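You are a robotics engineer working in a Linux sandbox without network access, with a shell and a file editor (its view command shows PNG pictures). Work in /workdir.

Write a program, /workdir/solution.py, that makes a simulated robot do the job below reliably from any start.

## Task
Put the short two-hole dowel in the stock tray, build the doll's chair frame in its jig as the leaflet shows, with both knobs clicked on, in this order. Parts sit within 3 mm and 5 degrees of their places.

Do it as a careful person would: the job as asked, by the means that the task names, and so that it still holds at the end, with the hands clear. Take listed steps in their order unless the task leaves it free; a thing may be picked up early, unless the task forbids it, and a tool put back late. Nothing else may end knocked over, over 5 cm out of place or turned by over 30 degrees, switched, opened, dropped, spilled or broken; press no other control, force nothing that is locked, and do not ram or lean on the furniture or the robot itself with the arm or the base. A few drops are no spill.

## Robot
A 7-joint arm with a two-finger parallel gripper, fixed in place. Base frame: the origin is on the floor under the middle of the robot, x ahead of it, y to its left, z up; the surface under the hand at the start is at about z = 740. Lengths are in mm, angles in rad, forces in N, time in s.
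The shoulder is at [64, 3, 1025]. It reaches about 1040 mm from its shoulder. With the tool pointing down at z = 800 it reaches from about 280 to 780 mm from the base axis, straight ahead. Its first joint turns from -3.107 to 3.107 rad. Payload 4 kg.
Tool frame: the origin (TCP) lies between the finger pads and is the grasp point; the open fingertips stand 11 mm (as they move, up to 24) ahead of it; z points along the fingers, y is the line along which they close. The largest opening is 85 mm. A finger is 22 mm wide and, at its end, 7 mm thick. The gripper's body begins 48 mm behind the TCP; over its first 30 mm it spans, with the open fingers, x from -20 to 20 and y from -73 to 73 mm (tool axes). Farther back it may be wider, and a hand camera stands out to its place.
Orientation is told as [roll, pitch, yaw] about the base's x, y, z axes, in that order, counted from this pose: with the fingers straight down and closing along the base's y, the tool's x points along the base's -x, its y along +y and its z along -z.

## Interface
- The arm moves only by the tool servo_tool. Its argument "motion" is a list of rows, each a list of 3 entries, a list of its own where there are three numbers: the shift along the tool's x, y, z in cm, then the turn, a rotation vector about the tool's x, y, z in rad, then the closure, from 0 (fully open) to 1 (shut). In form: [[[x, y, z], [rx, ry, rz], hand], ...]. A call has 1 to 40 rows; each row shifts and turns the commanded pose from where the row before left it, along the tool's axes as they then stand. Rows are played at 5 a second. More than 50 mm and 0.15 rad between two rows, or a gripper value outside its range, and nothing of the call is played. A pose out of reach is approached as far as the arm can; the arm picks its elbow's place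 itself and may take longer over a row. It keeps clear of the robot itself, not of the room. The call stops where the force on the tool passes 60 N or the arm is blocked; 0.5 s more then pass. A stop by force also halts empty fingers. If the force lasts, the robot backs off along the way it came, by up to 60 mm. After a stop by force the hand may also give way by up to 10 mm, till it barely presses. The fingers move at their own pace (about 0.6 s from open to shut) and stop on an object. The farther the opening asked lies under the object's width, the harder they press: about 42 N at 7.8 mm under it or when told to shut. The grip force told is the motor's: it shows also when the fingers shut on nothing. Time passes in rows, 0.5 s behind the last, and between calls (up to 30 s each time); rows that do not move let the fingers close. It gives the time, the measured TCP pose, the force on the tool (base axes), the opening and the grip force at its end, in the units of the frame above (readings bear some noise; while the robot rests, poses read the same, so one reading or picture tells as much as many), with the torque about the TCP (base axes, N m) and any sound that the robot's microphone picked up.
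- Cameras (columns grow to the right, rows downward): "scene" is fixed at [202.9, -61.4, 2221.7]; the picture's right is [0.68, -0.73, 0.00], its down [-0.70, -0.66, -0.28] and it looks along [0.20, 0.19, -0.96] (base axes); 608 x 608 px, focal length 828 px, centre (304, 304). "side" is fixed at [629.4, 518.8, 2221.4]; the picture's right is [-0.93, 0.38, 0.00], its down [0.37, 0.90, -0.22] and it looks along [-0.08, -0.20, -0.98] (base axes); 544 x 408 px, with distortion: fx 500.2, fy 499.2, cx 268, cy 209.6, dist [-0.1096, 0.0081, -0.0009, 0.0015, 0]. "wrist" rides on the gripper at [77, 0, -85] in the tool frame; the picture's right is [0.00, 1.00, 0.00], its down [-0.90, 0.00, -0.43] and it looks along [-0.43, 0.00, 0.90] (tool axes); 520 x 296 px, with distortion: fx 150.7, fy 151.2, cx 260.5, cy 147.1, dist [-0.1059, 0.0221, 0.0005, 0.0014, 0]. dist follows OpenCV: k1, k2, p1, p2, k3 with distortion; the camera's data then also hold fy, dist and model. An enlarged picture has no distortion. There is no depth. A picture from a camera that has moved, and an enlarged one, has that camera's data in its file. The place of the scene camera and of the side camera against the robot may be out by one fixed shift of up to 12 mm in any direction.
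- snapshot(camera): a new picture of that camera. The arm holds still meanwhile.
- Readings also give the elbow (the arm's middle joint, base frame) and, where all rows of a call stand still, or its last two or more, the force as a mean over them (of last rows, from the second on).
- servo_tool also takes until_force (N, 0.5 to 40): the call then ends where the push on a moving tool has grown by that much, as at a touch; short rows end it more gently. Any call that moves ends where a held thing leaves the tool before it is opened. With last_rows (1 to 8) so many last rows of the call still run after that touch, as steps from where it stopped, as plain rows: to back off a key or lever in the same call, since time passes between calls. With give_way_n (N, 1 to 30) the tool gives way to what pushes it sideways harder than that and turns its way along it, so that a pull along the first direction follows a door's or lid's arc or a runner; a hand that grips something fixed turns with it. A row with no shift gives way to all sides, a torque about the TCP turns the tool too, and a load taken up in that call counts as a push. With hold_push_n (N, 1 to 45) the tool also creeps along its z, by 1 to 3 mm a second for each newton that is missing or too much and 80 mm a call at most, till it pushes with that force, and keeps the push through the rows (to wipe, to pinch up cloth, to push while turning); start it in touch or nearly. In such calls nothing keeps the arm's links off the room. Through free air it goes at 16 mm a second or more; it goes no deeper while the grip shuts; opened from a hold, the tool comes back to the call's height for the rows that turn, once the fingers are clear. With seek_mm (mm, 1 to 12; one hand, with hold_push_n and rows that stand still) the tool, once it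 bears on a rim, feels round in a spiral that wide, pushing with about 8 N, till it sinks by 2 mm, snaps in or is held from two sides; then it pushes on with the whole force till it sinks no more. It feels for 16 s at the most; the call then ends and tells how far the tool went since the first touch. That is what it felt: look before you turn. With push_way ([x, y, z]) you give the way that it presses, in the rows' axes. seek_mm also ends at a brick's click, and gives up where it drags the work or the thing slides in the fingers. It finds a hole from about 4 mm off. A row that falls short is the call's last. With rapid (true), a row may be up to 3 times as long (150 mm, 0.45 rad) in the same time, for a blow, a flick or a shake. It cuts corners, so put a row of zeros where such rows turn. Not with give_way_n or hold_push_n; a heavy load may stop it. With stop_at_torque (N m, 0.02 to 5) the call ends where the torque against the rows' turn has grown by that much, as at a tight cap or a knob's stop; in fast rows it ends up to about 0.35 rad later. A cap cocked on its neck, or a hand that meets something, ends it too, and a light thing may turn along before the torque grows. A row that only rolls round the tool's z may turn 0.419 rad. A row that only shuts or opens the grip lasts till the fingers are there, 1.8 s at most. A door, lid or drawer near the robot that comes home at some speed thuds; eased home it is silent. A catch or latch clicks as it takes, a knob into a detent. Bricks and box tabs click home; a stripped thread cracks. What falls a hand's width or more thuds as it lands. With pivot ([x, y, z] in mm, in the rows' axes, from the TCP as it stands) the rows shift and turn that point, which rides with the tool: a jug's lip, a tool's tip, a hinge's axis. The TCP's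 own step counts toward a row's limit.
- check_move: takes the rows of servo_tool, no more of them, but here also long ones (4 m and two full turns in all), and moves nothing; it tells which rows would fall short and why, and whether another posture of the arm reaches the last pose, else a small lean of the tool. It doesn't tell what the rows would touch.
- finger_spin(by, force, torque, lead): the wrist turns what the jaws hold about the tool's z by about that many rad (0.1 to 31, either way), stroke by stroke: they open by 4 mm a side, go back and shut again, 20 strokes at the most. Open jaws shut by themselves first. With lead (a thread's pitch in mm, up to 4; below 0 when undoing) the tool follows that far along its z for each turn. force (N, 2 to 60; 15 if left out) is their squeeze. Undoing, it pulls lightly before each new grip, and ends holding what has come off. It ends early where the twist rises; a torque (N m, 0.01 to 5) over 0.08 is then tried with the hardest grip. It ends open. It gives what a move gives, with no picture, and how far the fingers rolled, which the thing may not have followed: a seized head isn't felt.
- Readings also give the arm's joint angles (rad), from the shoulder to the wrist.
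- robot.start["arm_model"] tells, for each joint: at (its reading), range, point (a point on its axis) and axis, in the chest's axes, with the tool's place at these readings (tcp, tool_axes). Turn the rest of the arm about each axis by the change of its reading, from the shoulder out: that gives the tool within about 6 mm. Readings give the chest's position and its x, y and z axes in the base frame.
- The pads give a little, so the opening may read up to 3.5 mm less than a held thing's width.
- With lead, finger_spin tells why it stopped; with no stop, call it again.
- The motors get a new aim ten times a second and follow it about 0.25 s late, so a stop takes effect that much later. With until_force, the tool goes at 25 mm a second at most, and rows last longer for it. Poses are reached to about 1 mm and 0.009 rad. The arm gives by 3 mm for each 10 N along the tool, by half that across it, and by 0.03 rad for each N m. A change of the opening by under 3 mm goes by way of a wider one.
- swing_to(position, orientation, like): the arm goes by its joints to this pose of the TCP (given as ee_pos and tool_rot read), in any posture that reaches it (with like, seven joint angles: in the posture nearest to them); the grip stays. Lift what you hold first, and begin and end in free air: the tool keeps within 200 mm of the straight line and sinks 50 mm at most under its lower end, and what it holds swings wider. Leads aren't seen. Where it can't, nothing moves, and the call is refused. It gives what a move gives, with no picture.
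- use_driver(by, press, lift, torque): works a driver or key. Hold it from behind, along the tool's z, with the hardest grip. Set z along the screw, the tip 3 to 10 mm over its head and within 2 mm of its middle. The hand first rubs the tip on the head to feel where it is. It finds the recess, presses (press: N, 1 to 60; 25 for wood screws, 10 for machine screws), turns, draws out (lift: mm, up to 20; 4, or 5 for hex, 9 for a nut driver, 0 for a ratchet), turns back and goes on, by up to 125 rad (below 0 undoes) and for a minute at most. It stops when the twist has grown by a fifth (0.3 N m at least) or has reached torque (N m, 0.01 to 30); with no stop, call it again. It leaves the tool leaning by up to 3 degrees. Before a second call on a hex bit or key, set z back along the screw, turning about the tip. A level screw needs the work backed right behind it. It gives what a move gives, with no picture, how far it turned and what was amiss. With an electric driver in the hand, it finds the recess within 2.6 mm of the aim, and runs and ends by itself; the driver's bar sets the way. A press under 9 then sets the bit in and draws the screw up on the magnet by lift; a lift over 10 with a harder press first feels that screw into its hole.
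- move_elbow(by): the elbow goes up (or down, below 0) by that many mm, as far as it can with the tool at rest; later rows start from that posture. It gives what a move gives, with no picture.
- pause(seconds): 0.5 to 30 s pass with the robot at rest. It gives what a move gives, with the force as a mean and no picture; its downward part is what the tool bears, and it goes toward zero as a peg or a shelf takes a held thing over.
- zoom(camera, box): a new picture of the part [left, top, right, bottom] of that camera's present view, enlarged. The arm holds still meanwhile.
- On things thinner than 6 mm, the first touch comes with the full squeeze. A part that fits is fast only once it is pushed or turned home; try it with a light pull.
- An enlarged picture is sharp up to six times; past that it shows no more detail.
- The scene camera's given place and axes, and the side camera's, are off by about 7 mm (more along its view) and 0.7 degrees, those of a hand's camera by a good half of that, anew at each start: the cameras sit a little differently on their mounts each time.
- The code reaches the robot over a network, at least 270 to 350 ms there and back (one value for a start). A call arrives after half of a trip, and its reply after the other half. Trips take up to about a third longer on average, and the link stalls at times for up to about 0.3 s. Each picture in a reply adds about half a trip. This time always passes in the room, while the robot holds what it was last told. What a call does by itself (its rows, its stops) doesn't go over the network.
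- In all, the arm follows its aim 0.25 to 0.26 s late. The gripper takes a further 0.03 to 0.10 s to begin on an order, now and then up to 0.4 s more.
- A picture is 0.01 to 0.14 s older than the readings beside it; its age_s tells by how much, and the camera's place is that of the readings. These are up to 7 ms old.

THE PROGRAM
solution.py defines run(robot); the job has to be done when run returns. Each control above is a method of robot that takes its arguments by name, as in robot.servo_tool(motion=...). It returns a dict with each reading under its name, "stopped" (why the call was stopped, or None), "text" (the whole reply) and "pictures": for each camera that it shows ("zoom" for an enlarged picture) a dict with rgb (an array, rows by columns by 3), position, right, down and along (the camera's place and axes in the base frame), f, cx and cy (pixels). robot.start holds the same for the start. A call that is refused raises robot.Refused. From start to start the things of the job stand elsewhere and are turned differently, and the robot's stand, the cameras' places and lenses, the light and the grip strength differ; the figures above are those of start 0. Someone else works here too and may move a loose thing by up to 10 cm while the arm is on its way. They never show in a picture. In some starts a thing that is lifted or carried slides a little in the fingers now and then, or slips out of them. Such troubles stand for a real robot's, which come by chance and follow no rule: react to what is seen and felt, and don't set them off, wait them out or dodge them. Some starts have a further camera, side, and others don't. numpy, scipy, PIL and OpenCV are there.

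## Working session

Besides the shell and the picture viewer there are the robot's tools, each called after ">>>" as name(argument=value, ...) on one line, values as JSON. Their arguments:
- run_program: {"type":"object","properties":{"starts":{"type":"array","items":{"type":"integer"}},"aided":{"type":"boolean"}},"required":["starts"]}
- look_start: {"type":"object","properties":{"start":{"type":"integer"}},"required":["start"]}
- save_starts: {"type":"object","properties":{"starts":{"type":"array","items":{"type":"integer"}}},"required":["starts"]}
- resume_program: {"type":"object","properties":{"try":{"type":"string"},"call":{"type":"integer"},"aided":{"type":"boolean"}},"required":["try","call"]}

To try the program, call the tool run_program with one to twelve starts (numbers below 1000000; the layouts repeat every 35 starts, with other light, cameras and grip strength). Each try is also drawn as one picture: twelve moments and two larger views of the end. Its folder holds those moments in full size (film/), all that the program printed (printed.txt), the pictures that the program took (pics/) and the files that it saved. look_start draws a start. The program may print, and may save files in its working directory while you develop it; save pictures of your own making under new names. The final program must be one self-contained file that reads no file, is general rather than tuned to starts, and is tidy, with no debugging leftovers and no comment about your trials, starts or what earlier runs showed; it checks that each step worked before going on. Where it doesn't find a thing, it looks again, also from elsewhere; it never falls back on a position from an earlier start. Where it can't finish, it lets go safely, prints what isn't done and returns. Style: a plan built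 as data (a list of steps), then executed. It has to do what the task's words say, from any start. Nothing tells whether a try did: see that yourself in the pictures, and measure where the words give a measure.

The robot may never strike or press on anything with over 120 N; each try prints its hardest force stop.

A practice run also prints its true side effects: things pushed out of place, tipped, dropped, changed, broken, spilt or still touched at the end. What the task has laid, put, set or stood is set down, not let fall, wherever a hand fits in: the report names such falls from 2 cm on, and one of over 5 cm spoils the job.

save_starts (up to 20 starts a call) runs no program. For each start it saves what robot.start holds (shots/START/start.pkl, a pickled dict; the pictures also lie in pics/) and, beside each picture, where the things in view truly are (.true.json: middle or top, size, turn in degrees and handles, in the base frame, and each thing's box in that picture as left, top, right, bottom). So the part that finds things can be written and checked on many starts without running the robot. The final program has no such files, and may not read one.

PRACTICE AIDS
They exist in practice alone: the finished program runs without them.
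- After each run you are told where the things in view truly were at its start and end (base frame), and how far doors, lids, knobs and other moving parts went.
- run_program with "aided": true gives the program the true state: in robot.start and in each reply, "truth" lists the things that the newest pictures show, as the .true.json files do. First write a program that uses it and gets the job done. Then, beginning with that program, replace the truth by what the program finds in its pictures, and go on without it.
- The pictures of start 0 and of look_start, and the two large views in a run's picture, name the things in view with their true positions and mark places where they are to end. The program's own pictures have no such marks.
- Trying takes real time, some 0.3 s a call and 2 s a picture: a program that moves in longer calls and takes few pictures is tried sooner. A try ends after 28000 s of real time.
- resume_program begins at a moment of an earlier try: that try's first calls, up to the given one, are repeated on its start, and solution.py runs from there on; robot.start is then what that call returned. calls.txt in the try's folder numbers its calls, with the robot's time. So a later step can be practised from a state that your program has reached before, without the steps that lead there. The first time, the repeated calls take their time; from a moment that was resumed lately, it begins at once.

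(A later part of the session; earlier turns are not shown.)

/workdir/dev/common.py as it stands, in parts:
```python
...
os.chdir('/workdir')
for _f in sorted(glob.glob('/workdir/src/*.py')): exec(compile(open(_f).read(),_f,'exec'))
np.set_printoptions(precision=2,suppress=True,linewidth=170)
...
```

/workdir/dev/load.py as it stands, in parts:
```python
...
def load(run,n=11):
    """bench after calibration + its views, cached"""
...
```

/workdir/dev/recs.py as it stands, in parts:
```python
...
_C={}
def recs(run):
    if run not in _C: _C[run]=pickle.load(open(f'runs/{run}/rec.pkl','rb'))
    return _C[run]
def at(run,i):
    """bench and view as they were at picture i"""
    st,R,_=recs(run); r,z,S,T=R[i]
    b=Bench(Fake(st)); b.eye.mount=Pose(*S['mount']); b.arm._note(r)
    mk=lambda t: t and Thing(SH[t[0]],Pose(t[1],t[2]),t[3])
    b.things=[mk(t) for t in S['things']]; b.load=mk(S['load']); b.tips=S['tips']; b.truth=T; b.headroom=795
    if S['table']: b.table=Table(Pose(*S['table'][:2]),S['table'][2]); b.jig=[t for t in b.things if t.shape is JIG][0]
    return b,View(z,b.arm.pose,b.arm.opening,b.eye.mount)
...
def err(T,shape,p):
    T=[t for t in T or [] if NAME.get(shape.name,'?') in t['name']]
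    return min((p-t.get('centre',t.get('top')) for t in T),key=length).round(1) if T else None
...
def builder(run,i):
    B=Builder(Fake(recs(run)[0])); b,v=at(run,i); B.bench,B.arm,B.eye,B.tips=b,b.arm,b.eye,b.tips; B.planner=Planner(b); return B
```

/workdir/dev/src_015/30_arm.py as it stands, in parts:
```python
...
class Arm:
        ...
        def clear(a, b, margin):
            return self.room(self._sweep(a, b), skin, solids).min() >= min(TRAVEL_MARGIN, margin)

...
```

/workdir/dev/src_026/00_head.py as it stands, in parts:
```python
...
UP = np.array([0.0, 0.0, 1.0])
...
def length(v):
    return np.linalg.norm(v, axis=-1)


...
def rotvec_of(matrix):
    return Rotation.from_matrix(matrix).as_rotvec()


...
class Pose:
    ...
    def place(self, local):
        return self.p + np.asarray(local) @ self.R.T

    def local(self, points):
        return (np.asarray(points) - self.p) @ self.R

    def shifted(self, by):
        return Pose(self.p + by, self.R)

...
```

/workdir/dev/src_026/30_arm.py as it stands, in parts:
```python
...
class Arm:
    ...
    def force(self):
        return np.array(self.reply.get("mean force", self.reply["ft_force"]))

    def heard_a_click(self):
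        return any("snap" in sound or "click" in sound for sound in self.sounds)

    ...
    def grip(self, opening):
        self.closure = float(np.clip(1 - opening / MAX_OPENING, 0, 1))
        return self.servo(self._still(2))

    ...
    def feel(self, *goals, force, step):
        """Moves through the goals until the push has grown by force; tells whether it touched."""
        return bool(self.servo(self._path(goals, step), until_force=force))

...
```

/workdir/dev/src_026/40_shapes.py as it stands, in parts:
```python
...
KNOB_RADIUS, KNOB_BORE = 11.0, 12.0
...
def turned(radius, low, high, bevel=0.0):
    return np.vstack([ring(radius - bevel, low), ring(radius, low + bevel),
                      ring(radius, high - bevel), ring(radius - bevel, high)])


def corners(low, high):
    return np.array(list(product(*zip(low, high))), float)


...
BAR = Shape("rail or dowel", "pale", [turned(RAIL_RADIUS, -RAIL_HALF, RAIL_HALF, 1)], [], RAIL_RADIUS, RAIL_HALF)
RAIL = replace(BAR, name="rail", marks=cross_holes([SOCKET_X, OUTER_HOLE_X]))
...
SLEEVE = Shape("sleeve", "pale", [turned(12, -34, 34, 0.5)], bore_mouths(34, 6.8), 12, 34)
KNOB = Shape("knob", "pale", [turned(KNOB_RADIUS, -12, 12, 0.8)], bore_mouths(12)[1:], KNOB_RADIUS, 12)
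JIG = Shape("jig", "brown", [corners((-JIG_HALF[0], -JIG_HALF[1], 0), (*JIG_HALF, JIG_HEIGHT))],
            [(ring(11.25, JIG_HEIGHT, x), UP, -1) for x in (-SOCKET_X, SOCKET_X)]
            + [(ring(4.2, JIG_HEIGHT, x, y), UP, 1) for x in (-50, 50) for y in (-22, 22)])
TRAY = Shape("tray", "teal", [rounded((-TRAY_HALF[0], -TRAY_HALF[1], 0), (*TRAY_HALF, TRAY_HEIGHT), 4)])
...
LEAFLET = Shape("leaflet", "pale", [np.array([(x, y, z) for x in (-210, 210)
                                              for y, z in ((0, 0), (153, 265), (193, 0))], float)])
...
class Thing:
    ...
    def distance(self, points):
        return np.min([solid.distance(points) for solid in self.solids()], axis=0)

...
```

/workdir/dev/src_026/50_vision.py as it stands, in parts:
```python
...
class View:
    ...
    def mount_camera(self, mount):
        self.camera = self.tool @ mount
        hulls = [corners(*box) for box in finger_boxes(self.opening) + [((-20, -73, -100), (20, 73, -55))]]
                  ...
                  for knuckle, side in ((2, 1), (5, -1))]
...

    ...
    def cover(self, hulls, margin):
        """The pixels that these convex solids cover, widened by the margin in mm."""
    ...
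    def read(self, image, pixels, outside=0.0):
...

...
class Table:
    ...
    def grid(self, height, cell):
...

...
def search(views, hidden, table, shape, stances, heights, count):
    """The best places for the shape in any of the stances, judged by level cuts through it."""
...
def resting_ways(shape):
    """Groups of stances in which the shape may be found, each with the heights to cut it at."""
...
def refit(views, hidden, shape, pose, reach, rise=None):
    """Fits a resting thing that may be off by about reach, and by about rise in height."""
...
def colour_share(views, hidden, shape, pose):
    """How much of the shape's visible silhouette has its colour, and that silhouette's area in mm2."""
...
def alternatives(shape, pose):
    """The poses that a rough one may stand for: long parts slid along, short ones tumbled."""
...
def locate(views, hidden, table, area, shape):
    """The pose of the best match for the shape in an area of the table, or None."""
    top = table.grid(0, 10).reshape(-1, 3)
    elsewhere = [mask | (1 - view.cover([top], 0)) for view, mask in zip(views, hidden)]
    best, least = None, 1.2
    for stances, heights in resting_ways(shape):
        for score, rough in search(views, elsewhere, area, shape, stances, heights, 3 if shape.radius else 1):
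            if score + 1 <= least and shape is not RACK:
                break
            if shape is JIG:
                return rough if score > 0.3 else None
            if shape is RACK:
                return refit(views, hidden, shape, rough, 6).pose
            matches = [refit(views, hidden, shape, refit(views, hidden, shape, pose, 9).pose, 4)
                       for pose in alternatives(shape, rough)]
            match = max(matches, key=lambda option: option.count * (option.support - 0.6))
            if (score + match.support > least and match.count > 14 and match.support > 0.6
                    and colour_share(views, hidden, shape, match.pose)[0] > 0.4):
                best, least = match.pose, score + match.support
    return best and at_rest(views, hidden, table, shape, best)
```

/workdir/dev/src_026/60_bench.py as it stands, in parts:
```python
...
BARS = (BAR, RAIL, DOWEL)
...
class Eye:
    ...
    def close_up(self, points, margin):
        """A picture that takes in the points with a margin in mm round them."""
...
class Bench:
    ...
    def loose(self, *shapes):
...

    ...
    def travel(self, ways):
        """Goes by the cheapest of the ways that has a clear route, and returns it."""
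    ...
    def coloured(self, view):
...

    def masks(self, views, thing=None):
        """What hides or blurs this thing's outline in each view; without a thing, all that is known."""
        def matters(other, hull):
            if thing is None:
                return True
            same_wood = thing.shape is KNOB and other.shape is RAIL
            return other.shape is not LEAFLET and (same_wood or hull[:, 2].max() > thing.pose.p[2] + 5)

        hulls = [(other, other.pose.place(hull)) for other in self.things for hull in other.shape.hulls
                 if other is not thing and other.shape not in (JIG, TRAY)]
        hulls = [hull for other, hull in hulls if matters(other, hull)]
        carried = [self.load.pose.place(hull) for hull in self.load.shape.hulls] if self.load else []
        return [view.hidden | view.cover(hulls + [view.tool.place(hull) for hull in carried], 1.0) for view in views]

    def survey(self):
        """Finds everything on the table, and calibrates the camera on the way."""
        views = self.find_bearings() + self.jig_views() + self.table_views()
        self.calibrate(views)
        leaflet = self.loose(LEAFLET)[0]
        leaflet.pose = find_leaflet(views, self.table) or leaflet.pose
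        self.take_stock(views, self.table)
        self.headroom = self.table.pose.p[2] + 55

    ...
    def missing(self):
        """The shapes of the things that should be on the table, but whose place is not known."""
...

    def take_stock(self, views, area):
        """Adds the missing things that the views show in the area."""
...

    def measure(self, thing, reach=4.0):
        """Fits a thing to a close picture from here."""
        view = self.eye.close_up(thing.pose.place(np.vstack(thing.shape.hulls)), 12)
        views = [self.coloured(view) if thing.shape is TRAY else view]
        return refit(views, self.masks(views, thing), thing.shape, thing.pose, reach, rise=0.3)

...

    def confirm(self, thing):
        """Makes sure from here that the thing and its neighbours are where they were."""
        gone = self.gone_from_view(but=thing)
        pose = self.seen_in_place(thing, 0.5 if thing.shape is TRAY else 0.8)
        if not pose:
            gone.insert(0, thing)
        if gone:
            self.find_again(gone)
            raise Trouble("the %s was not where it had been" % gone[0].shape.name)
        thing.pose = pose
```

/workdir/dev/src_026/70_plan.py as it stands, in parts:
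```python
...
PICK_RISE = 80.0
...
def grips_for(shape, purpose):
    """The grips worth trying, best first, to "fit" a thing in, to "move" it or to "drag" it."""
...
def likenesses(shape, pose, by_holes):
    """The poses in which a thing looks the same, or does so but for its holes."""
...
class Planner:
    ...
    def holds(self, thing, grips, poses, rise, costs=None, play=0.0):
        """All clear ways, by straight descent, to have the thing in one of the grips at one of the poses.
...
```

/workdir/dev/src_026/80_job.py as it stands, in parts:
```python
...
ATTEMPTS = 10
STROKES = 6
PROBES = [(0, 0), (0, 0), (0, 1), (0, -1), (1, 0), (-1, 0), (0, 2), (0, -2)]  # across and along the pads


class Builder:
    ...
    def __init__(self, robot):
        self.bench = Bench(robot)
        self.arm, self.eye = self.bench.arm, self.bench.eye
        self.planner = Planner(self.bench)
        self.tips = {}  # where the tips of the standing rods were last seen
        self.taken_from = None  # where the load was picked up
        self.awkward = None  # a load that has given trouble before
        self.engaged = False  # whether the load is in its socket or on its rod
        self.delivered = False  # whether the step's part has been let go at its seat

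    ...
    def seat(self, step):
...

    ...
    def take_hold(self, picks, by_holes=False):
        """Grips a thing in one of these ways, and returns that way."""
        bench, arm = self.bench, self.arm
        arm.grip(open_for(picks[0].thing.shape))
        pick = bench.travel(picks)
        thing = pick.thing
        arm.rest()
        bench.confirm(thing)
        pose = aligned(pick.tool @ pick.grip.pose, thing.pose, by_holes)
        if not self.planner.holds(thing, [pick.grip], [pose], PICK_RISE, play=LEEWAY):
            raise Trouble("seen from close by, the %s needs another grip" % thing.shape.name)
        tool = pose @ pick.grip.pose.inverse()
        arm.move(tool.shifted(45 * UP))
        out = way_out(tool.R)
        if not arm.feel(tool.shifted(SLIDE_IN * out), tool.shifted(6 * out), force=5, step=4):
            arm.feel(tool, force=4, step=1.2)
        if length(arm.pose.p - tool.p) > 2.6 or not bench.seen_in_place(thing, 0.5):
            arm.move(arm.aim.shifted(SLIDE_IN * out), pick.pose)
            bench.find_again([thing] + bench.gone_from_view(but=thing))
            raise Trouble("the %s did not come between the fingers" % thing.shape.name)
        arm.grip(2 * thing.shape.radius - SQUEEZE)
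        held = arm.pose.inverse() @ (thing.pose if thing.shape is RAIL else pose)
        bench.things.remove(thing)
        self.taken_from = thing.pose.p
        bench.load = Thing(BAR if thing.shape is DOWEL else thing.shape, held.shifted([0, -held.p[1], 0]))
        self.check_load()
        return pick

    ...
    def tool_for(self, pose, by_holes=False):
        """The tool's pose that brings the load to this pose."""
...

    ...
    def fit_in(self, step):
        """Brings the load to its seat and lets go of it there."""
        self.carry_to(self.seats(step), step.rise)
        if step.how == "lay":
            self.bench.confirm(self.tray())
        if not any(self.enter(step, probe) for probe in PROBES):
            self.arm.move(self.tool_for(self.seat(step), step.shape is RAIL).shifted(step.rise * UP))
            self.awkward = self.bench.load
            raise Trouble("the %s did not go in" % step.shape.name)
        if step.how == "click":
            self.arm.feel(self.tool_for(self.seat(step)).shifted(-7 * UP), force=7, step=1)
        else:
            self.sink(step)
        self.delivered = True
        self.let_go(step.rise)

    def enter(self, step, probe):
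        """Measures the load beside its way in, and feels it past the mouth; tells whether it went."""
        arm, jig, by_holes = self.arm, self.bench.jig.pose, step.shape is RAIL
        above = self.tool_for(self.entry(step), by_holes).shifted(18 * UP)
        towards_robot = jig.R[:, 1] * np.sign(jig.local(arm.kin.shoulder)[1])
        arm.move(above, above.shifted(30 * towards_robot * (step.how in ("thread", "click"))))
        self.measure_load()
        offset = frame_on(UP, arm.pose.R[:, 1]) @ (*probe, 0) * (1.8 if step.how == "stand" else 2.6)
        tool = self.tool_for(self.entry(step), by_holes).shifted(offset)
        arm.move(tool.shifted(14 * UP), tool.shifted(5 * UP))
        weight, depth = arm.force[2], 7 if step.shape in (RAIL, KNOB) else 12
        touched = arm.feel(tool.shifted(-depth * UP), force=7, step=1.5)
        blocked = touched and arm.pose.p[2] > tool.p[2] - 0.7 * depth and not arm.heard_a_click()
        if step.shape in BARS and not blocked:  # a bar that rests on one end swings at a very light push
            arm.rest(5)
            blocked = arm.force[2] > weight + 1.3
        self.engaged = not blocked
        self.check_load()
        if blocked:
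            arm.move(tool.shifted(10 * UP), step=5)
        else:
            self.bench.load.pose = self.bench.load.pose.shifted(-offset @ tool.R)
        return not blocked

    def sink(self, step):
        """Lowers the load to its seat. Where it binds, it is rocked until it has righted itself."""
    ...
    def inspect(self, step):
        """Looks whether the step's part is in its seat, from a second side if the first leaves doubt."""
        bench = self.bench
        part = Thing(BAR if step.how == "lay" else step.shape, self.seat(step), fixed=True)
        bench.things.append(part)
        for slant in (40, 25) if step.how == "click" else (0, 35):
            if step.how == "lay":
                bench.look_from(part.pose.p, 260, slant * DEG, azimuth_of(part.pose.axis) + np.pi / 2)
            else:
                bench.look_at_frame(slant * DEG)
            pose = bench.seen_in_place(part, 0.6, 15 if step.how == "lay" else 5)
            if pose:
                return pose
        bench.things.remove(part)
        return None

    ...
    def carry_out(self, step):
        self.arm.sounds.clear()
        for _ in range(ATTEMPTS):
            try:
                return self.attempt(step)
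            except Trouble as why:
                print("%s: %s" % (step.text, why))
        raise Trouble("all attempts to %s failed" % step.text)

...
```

```bash
cd /workdir && cat > /tmp/t2.py <<'E'
exec(open('/workdir/dev/recs.py').read())
run='026_start9'
b,_=at(run,11); print(b.table.half,b.table.pose.local([554,-8,753]),b.table.pose.local([554-95,-8+102,753]),b.table.pose.local([554+95,-8-102,753]))
for ids in (range(0,11),range(11,17),range(17,23)):
    V=[at(run,i)[1] for i in ids]
    for v in V: v.mount_camera(b.eye.mount); b.coloured(v)
    H=b.masks(V); top=b.table.grid(0,10).reshape(-1,3); El=[m|(1-v.cover([top],0)) for v,m in zip(V,H)]
    for st,h in resting_ways(BAR):
        for sc,p in search(V,El,b.table,BAR,st,h,3):
            ms=[refit(V,H,BAR,refit(V,H,BAR,q,9).pose,4) for q in alternatives(BAR,p)]; m=max(ms,key=lambda o:o.count*(o.support-.6))
            print(ids,h,'%.2f'%sc,p.p.round(),'sup %.2f n%d'%(m.support,m.count),m.pose.p.round(),colour_share(V,H,BAR,m.pose))
E
python /tmp/t2.py
```

```text
[532.5 347.5] [ 311.68 -348.37   12.89] [ 172.32 -345.68   12.89] [ 451.05 -351.05   12.89]
range(0, 11) [12.5] 0.43 [ 83. 686. 753.] sup 0.48 n353 [ 73. 695. 747.] (np.float64(0.8748523969562406), np.float64(41841.385914036466))
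range(0, 11) [12.5] 0.39 [168. 772. 753.] sup 0.47 n365 [160. 783. 747.] (np.float64(0.8889923939176801), np.float64(41187.26761306296))
range(0, 11) [12.5] 0.29 [532. 987. 753.] sup 0.37 n62 [536. 991. 754.] (np.float64(0.8797281247993459), np.float64(11514.037816946939))
range(0, 11) [24.5] 0.29 [558.  -2. 765.] sup 0.94 n278 [555.  -4. 760.] (np.float64(0.8898964634112925), np.float64(22629.63278676037))
range(0, 11) [24.5] 0.26 [519. 978. 765.] sup 0.31 n70 [523. 982. 766.] (np.float64(0.8854315025656851), np.float64(12300.230041905512))
range(0, 11) [24.5] 0.24 [167. 768. 765.] sup 0.25 n366 [166. 771. 762.] (np.float64(0.8857337160248142), np.float64(40073.708490734934))
range(11, 17) [12.5] 0.30 [ 77. 697. 753.] sup 0.51 n211 [ 74. 696. 748.] (np.float64(0.7977838580010355), np.float64(16339.351063133694))
range(11, 17) [12.5] 0.29 [ 97. 716. 753.] sup 0.50 n212 [ 94. 716. 748.] (np.float64(0.7769878299960167), np.float64(16408.442640941477))
range(11, 17) [12.5] 0.27 [166. 787. 753.] sup 0.49 n211 [157. 778. 748.] (np.float64(0.8090115632296407), np.float64(15029.120897660032))
range(11, 17) [24.5] 0.31 [ 86. 697. 765.] sup 0.50 n207 [ 93. 705. 761.] (np.float64(0.7947783715598729), np.float64(15248.942430600324))
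range(11, 17) [24.5] 0.22 [552.   4. 765.] sup 0.98 n208 [556.  -2. 764.] (np.float64(0.8699396744713002), np.float64(13731.921068735586))
range(11, 17) [24.5] 0.21 [265. 874. 765.] sup 0.44 n147 [269. 877. 765.] (np.float64(0.8135576518046349), np.float64(9487.006457649886))
range(17, 23) [12.5] 0.28 [ 75. 695. 753.] sup 0.50 n211 [ 73. 695. 748.] (np.float64(0.7783020174572619), np.float64(16721.802120991273))
range(17, 23) [12.5] 0.26 [168. 789. 753.] sup 0.50 n212 [176. 799. 748.] (np.float64(0.8050682406610477), np.float64(14619.92668436381))
range(17, 23) [12.5] 0.21 [550.  -2. 753.] sup 1.00 n209 [554.  -9. 753.] (np.float64(0.8810085795290398), np.float64(14226.586503493349))
range(17, 23) [24.5] 0.30 [ 84. 695. 765.] sup 0.50 n208 [ 82. 695. 761.] (np.float64(0.7906487875677148), np.float64(15661.067934395687))
range(17, 23) [24.5] 0.28 [165. 774. 765.] sup 0.49 n209 [163. 776. 760.] (np.float64(0.8322105939409521), np.float64(14107.646667198813))
range(17, 23) [24.5] 0.21 [552.   4. 765.] sup 0.94 n210 [560.  -9. 763.] (np.float64(0.8956844268643882), np.float64(13400.173752011451))
```

```bash
cd /workdir && python - <<'E'
def sub(p,*pairs):
    p='/workdir/src/'+p; s=open(p).read()
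    for a,b in pairs:
        assert s.count(a)==1,(p,a,s.count(a)); s=s.replace(a,b)
    open(p,'w').write(s)
open('/workdir/dev/sub.py','w').write('''def sub(p,*pairs):
    p='/workdir/src/'+p; s=open(p).read()
    for a,b in pairs:
        assert s.count(a)==1,(p,a,s.count(a)); s=s.replace(a,b)
    open(p,'w').write(s)
def between(p,a,b,new):
    p='/workdir/src/'+p; s=open(p).read(); i=s.index(a); j=s.index(b,i) if b else len(s)
    open(p,'w').write(s[:i]+new+s[j:])
''')
exec(open('/workdir/dev/sub.py').read())
sub('40_shapes.py',("turned(KNOB_RADIUS, -12, 12, 0.8)","turned(KNOB_RADIUS, -12, 12, 1.6)"))
sub('50_vision.py',("""    top = table.grid(0, 10).reshape(-1, 3)
    elsewhere = [mask | (1 - view.cover([top], 0)) for view, mask in zip(views, hidden)]
""","""    x, y = table.half
    top = table.pose.place(corners((14 - x, -y, 0), (x - 14, y - 14, 0)))  # clear of the walls
    elsewhere = [mask | (1 - view.cover([top], 0)) for view, mask in zip(views, hidden)]
    area = Table(area.pose, area.half + 20)
"""),("3 if shape.radius else 1","4 if shape.radius else 1"))
between('60_bench.py','    def masks(self','    def survey','''    def masks(self, views, thing=None):
        """What hides or blurs this thing's outline in each view; without a thing, all that is known."""
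        def matters(other, hull, view):
            if thing is None:
                return other.shape not in (JIG, TRAY)
            if other.shape in (JIG, TRAY, LEAFLET):
                return other.distance(np.linspace(view.camera.p, thing.pose.p, 100)).min() < 6
            same_wood = thing.shape is KNOB and other.shape is RAIL
            return same_wood or hull[:, 2].max() > thing.pose.p[2] + 5

        others = [(other, other.pose.place(hull)) for other in self.things if other is not thing
                  for hull in other.shape.hulls]
        carried = [self.load.pose.place(hull) for hull in self.load.shape.hulls] if self.load else []
        return [view.hidden | view.cover([hull for other, hull in others if matters(other, hull, view)]
                                         + [view.tool.place(hull) for hull in carried], 1.0) for view in views]

''')
between('60_bench.py','    def measure(self','    def confirm','''    def measure(self, thing, play=0):
        """Fits a thing to a close picture from here; a lying one may have rolled by play."""
        view = self.eye.close_up(thing.pose.place(np.vstack(thing.shape.hulls)), 12 + play)
        views = [self.coloured(view) if thing.shape is TRAY else view]
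        hidden = self.masks(views, thing)
        starts = [thing.pose.shifted(roll * thing.pose.R[:, 1]) for roll in range(-play, play + 1, 7)]
        return max((refit(views, hidden, thing.shape, start, 4, rise=0.3) for start in starts),
                   key=lambda found: found.support)

    def seen_in_place(self, thing, least_support, play=0):
        """The thing's pose measured anew, if a close picture shows it where it should be."""
        seen = self.measure(thing, play)
        return seen.pose if seen.support > least_support and length(seen.pose.p - thing.pose.p) < 5 + play else None

    def seen_to_be_gone(self, thing):
        """Whether the thing's place is in plain view from here, and the thing is not in it."""
        seen = self.measure(thing)
        return seen.count > 80 and (seen.support < 0.5 or length(seen.pose.p - thing.pose.p) > 5)

''')
sub('80_job.py',("or not bench.seen_in_place(thing, 0.5):","or bench.seen_to_be_gone(thing):"),
 ('bench.seen_in_place(part, 0.6, 15 if step.how == "lay" else 5)','bench.seen_in_place(part, 0.6, TRAY_PLAY if step.how == "lay" else 0)'),
 ("STROKES = 6\n","STROKES = 6\nTRAY_PLAY = 21  # how far the dowel can roll to either side in the tray\n"),
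 ("""        self.awkward = None  #""","""        self.tried = []  # the poses from which the hand has reached for this step's part
        self.awkward = None  #"""),
 ("""        pick = bench.travel(picks)
""","""        for pick, pose in product(picks, self.tried):
            pick.cost += 3 * (length(pick.pose.p - pose.p) < 25 and length(rotvec_of(pose.R.T @ pick.pose.R)) < 0.5)
        pick = bench.travel(picks)
        self.tried.append(pick.pose)
"""),
 ("        self.arm.sounds.clear()\n","        self.arm.sounds, self.tried = [], []\n"),
 ("""        if step.how == "click":
            self.arm.feel(self.tool_for(self.seat(step)).shifted(-7 * UP), force=7, step=1)
        else:
            self.sink(step)
""","""        if step.how != "click":
            self.sink(step)
"""),
 ("""        weight, depth = arm.force[2], 7 if step.shape in (RAIL, KNOB) else 12
        touched = arm.feel(tool.shifted(-depth * UP), force=7, step=1.5)
        blocked = touched and arm.pose.p[2] > tool.p[2] - 0.7 * depth and not arm.heard_a_click()
        if step.shape in BARS and not blocked:""","""        weight, depth = arm.force[2], {RAIL: 7, KNOB: KNOB_BORE + 9}.get(step.shape, 12)
        touched = arm.feel(tool.shifted(-depth * UP), force=7, step=1.5)
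        blocked = touched and arm.pose.p[2] > tool.p[2] - 0.7 * depth
        if step.how == "click":
            blocked = not arm.heard_a_click()
        elif step.shape in BARS and not blocked:"""),
 ('"""Measures the load beside its way in, and feels it past the mouth; tells whether it went."""','"""Measures the load beside its way in and feels it past the mouth, or to its click; tells whether it went."""'))
E
python /tmp/t2.py | grep -v '\[24.5' | cut -c1-90; cat > /tmp/t.py <<'E'
exec(open('/workdir/dev/recs.py').read())
for run,i in (('026_start9',29),('026_start9',30),('026_start19',53),('026_start19',52),('026_start10',79)):
    b,v=at(run,i); b.eye.close_up=lambda *a:v
    t=b.things[-1] if i<31 else min(b.things,key=lambda t:length(t.pose.p-b.arm.pose.p)); f=b.measure(t,21*(i<31)); print(run,i,t.shape.name,f.support,f.count,f.pose.p)
E
python /tmp/t.py
```

```text
[532.5 347.5] [ 311.68 -348.37   12.89] [ 172.32 -345.68   12.89] [ 451.05 -351.05   12.89
range(0, 11) [12.5] 0.43 [ 83. 686. 753.] sup 0.48 n353 [ 73. 695. 747.] (np.float64(0.874
range(0, 11) [12.5] 0.39 [168. 772. 753.] sup 0.47 n365 [160. 783. 747.] (np.float64(0.888
range(0, 11) [12.5] 0.29 [532. 987. 753.] sup 0.37 n62 [536. 991. 754.] (np.float64(0.8797
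range(11, 17) [12.5] 0.30 [ 77. 697. 753.] sup 0.51 n211 [ 74. 696. 748.] (np.float64(0.79
range(11, 17) [12.5] 0.29 [ 97. 716. 753.] sup 0.50 n212 [ 94. 716. 748.] (np.float64(0.77
range(11, 17) [12.5] 0.27 [166. 787. 753.] sup 0.49 n211 [157. 778. 748.] (np.float64(0.80
range(17, 23) [12.5] 0.28 [ 75. 695. 753.] sup 0.50 n211 [ 73. 695. 748.] (np.float64(0.77
range(17, 23) [12.5] 0.26 [168. 789. 753.] sup 0.50 n212 [176. 799. 748.] (np.float64(0.80
range(17, 23) [12.5] 0.21 [550.  -2. 753.] sup 1.00 n209 [554.  -9. 753.] (np.float64(0.88
026_start9 29 rail or dowel 0.9875 240 [345.41 314.91 757.68]
026_start9 30 rail or dowel 0.9953917050691244 217 [345.38 315.11 757.7 ]
026_start19 53 orange bead 0.0 0 [464.63 204.22 751.36]
026_start19 52 orange bead 1.0 216 [464.63 204.22 751.36]
026_start10 79 green bead 0.036734693877551024 245 [548.89 260.73 751.45]
```

```bash
cd /workdir && cat > dev/stock.py <<'E'
"""re-run take_stock on recorded surveys"""
exec(open('/workdir/dev/recs.py').read())
for run in sys.argv[1:]:
    R=recs(run)[1]; n=next(i for i,r in enumerate(R) if len(r[2]['things'])>2); b,_=at(run,n)
    T={(t['name'],tuple(t['centre'])):t for r in R[:n] for t in r[3] or [] if 'centre' in t}; T=list(T.values())
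    b.things=[t for t in b.things if t.shape in (JIG,LEAFLET)]; V=[at(run,i)[1] for i in range(n)]
    for v in V: v.mount_camera(b.eye.mount); b.coloured(v)
    t0=time.time(); b.take_stock(V,b.table)
    E=[(t.shape.name,err(T,t.shape,t.pose.p)) for t in b.things if t.shape.radius]
    print(run,'%.0fs'%(time.time()-t0),'missing',[s.name for s in b.missing()],[t.shape.name for t in b.things if t.shape in BARS],[(a,e) for a,e in E if e is None or length(e)>3],flush=True); _C.clear()
E
export OMP_NUM_THREADS=1; (python dev/stock.py 026_start{9,4,7,10,11,12,13,14} 022_start16 > /tmp/s1.txt 2>&1 &) ; cat > /tmp/t.py <<'E'
exec(open('/workdir/dev/recs.py').read())
for run,call in (('026_start15',392),('026_start15',410),('026_start18',450)):
    R=recs(run)[1]; i=max(k for k,r in enumerate(R) if r[2]['call']<=call); B=builder(run,i); b=B.bench
    k=b.loose(KNOB)[0]; print(run,i,b.jig.pose.local(k.pose.p),k.pose.axis,[ (t.shape.name,round(t.distance(k.pose.p))) for t in b.things if t is not k and t.distance(k.pose.p)<70])
    for purpose in ('fit','move'):
        H=B.planner.holds(k,grips_for(KNOB,purpose),likenesses(KNOB,k.pose,False),PICK_RISE)
        print(purpose,len(H),[(h.grip.pose.p,h.grip.pose.axis,round(h.cost,1)) for h in H[:3]])
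E
python /tmp/t.py; sleep 200; cat /tmp/s1.txt
```

```text
026_start9 63s missing [] ['rail', 'rail', 'dowel'] []
026_start4 55s missing [] ['rail', 'rail', 'dowel'] []
026_start7 53s missing [] ['rail', 'dowel', 'rail'] []Traceback (most recent call last):
  File "/tmp/t.py", line 4, in <module>
    k=b.loose(KNOB)[0]; print(run,i,b.jig.pose.local(k.pose.p),k.pose.axis,[ (t.shape.name,round(t.distance(k.pose.p))) for t in b.things if t is not k and t.distance(k.pose.p)<70])
      ~~~~~~~~~~~~~^^^
IndexError: list index out of range
```

```bash
cd /workdir && ls && wc -l src/*.py && cat /tmp/s1.txt | tail -30 && cat src/00_head.py src/10_kin.py src/20_room.py
```

```text
__pycache__
dev
pics
runs
shots
solution.py
src
start0
  103 src/00_head.py
   62 src/10_kin.py
   97 src/20_room.py
  198 src/30_arm.py
  112 src/40_shapes.py
  467 src/50_vision.py
  301 src/60_bench.py
  197 src/70_plan.py
  415 src/80_job.py
 1952 total
026_start9 63s missing [] ['rail', 'rail', 'dowel'] []
026_start4 55s missing [] ['rail', 'rail', 'dowel'] []
026_start7 53s missing [] ['rail', 'dowel', 'rail'] []
026_start10 55s missing [] ['rail', 'rail', 'dowel'] []
"""Puts the two-hole dowel in the stock tray and builds the doll's chair frame in its jig.

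The hand camera surveys the table and is calibrated on the jig. The job is a list of steps (PLAN).
Each step finds its part afresh, chooses a clear grip, measures the part in the fingers and checks
the result. Lengths are in mm, angles in rad.
"""
from contextlib import suppress
from dataclasses import dataclass, field, replace
from itertools import islice, product

import cv2
import numpy as np
from scipy import ndimage
from scipy.optimize import least_squares
from scipy.spatial.transform import Rotation

UP = np.array([0.0, 0.0, 1.0])
DEG = np.pi / 180


class Trouble(Exception):
    """Something did not go as planned."""


# ---------------------------------------------------------------- geometry

def unit(v):
    v = np.asarray(v, float)
    return v / np.linalg.norm(v, axis=-1, keepdims=True)


def length(v):
    return np.linalg.norm(v, axis=-1)


def turn(rotvec):
    return Rotation.from_rotvec(rotvec).as_matrix()


def rotvec_of(matrix):
    return Rotation.from_matrix(matrix).as_rotvec()


def level(azimuth):
    return np.array([np.cos(azimuth), np.sin(azimuth), 0.0])


def azimuth_of(v):
    return np.arctan2(v[1], v[0])


def angle_between(a, b):
    return np.arccos(np.clip(unit(a) @ unit(b), -1, 1))


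def frame_on(z, x=None):
    """A right-handed frame with this z axis and its x axis as near to x as can be."""
    z = unit(z)
    x = np.eye(3)[np.argmin(np.abs(z))] if x is None else x
    y = unit(np.cross(z, x))
    return np.column_stack([np.cross(y, z), y, z])


def hand_frame(azimuth, tilt):
    """Fingers tilted from straight down towards the azimuth; the camera is on that side too."""
    out = level(azimuth)
    return frame_on(np.sin(tilt) * out - np.cos(tilt) * UP, np.cos(tilt) * out + np.sin(tilt) * UP)


@dataclass
class Pose:
    p: np.ndarray
    R: np.ndarray

    def __matmul__(self, other):
        return Pose(self.p + self.R @ other.p, self.R @ other.R)

    def inverse(self):
        return Pose(-self.R.T @ self.p, self.R.T)

    def place(self, local):
        return self.p + np.asarray(local) @ self.R.T

    def local(self, points):
        return (np.asarray(points) - self.p) @ self.R

    def shifted(self, by):
        return Pose(self.p + by, self.R)

    def swung(self, point, rotvec):
        return Pose(point, turn(rotvec)) @ self.shifted(-point)

    def towards(self, other, share):
        swing = rotvec_of(self.R.T @ other.R)
        return Pose(self.p + share * (other.p - self.p), self.R @ turn(share * swing))

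    @property
    def axis(self):
        return self.R[:, 2]


END_FOR_END = Pose(np.zeros(3), np.diag([1.0, -1.0, -1.0]))


# ---------------------------------------------------------------- the arm's kinematics

class Kinematics:
    """Forward and inverse kinematics of many postures at once, from the robot's own arm model."""

    def __init__(self, start):
        model = start["arm_model"]
        chest = Pose(np.array(start["chest position"]), np.array(start["chest axes"]).T)
        self.points = chest.place(model["point"])
        self.axes = unit(np.array(model["axis"]) @ chest.R.T)
        self.limits = np.array(model["range"])
        self.tool = chest @ Pose(np.array(model["tcp"]), np.array(model["tool_axes"]).T)
        links = [Pose(p[0], R[0]) for p, R in self._links(-np.array([model["at"]]))]
        self.points = np.array([link.place(p) for link, p in zip(links, self.points)])
        self.axes = np.array([link.R @ a for link, a in zip(links, self.axes)])
        self.tool = links[-1] @ self.tool
        self.shoulder = np.append(self.points[0, :2], self.points[1, 2])
        self.upper_arm, self.forearm = np.diff(self.points[[1, 3, 5], 2])
        self.reach = self.upper_arm + self.forearm
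        self.wrist_in_tool = self.tool.local(self.points[5])

    def _links(self, q):
        p, R = np.zeros((len(q), 3)), np.tile(np.eye(3), (len(q), 1, 1))
        for point, axis, angle in zip(self.points, self.axes, q.T):
            step = turn(angle[:, None] * axis)
            p = p + np.einsum("nij,nj->ni", R, point - step @ point)
            R = R @ step
            yield p, R

    def forward(self, q):
        """The tool's places and axes, and the elbow's places."""
        links = list(self._links(q))
        p, R = links[-1]
        return p + R @ self.tool.p, R @ self.tool.R, links[3][0] + links[3][1] @ self.points[3]

    def inverse(self, p, R, swivel, flip):
        """Elbow-up postures with the third joint at swivel and the wrist bent to the side flip."""
        wrist = p + R @ self.wrist_in_tool
        aim = wrist - self.shoulder
        a, b = self.upper_arm, self.forearm
        for _ in range(5):
            q4 = np.arccos(np.clip((length(aim) ** 2 - a * a - b * b) / (2 * a * b), -1, 1))
            x, y, z = b * np.sin(q4) * np.cos(swivel), -b * np.sin(q4) * np.sin(swivel), a + b * np.cos(q4)
            q2 = np.arccos(np.clip(aim[:, 2] / np.hypot(x, z), -1, 1)) - np.arctan2(x, z)
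            q1 = np.arctan2(aim[:, 1], aim[:, 0]) - np.arctan2(y, x * np.cos(q2) + z * np.sin(q2))
            q = np.column_stack([q1, q2, np.broadcast_to(swivel, q1.shape), q4])
            shift, forearm = list(self._links(q))[-1]
            miss = wrist - shift - forearm @ self.points[5]
            aim = aim + miss
        M = forearm.transpose(0, 2, 1) @ R @ self.tool.R.T
        q = np.column_stack([q, -np.arctan2(flip * M[:, 1, 2], flip * M[:, 0, 2]),
                             flip * np.arccos(np.clip(M[:, 2, 2], -1, 1)),
                             -np.arctan2(flip * M[:, 2, 1], -flip * M[:, 2, 0])])
        q[length(miss) > 3] = np.nan
        return q

    def slack(self, q):
        """How far each posture is from a joint's end, a stretched elbow and a straight wrist."""
        ends = np.minimum(q - self.limits[:, 0], self.limits[:, 1] - q).min(-1)
        return np.nan_to_num(np.minimum(ends, np.minimum(q[..., 3] - 0.15, np.abs(q[..., 5]))), nan=-1)


# ---------------------------------------------------------------- solids and the hand's shape

@dataclass
class Block:
    """A convex solid: the points on the inner side of all its planes."""
    normals: np.ndarray
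    offsets: np.ndarray

    @classmethod
    def box(cls, pose, low, high):
        normals = np.vstack([pose.R.T, -pose.R.T])
        return cls(normals, normals @ pose.p + np.concatenate([high, np.negative(low)]))

    def cut(self, point, normal):
        return Block(np.vstack([self.normals, normal]), np.append(self.offsets, point @ normal))

    def distance(self, points):
        return (points @ self.normals.T - self.offsets).max(-1)


@dataclass
class Drum:
    """A cylinder about the pose's z axis."""
    pose: Pose
    radius: float
    low: float
    high: float

    def distance(self, points):
        x, y, z = np.moveaxis(self.pose.local(points), -1, 0)
        side, end = np.hypot(x, y) - self.radius, np.maximum(z - self.high, self.low - z)
        return np.where((side > 0) & (end > 0), np.hypot(side, end), np.maximum(side, end))


def half_space(point, outward):
    return Block(np.array([outward]), np.array([point @ outward]))


MAX_OPENING = 85.0


def fingertip(opening):
    """How far the fingertips stand ahead of the TCP."""
    return 24 - 57 * (1 - np.sqrt(1 - ((opening / 2 - 6.7) / 57) ** 2))


def finger_boxes(opening):
    """Pad, finger and knuckle of both fingers, as pairs of corners in tool axes."""
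    y, tip = opening / 2, fingertip(opening)
    boxes = [((-11, y, tip - 38), (11, y + 7, tip)),
             ((-8, y + 7, tip - 40), (8, y + 14, tip - 7)),
             ((-18, y + 2.5, tip - 56), (18, y + 31, tip - 39))]
    return boxes + [((a[0], -b[1], a[2]), (b[0], -a[1], b[2])) for a, b in boxes]


def box_skin(low, high, spacing, radius):
    ticks = [np.linspace(a, b, int(np.ceil((b - a) / spacing)) + 1) for a, b in zip(low, high)]
    points = np.array(list(product(*ticks)))
    points = points[(np.isclose(points, low) | np.isclose(points, high)).any(1)]
    return np.column_stack([points, np.full(len(points), radius)])


HAND_BODY = np.vstack([
    box_skin((-19, -38, -103), (19, 38, -48), 13, 3),
    box_skin((-56, -17, -122), (-33, 17, -83), 12, 3),
    box_skin((64, -15, -117), (100, 15, -82), 12, 3),
    box_skin((36, -45, -167), (78, 45, -137), 15, 4),
    [(50, 0, -110, 12), (0, 0, -122, 43), (0, 0, -150, 44), (0, 0, -180, 44), (0, 0, -215, 48),
     (0, 0, -250, 58), (0, 0, -280, 68), (0, 0, -310, 72)]])


def hand_skin(opening):
    """Balls (x, y, z, radius) that outline the hand in tool axes."""
    knuckle, crank = np.array([opening / 2 + 25, fingertip(opening) - 48]), np.array([63, -80])
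    links = [(x, side * y, z, 8) for y, z in np.linspace(knuckle, crank, 6)
             for x in (-8, 8) for side in (-1, 1)]
    return np.vstack([box_skin(low, high, 11, 0) for low, high in finger_boxes(opening)]
                     + [links, HAND_BODY])


def way_out(R):
    """The steepest way up in the plane of the pads: open fingers come and go along it."""
    return unit(UP - R[..., 2:, 1] * R[..., 1])


def clearance(p, R, skin, solids):
    """For each pose (p, R), the least distance between the skin and the solids."""
    points = p[:, None] + skin[:, :3] @ R.transpose(0, 2, 1)
    reach = (length(skin[:, :3]) + skin[:, 3]).max() + 60
    least = np.full(len(p), 60.0)
    for solid in solids:
        near = solid.distance(p) < reach
        if near.any():
            least[near] = np.minimum(least[near], (solid.distance(points[near]) - skin[:, 3]).min(1))
    return least
```

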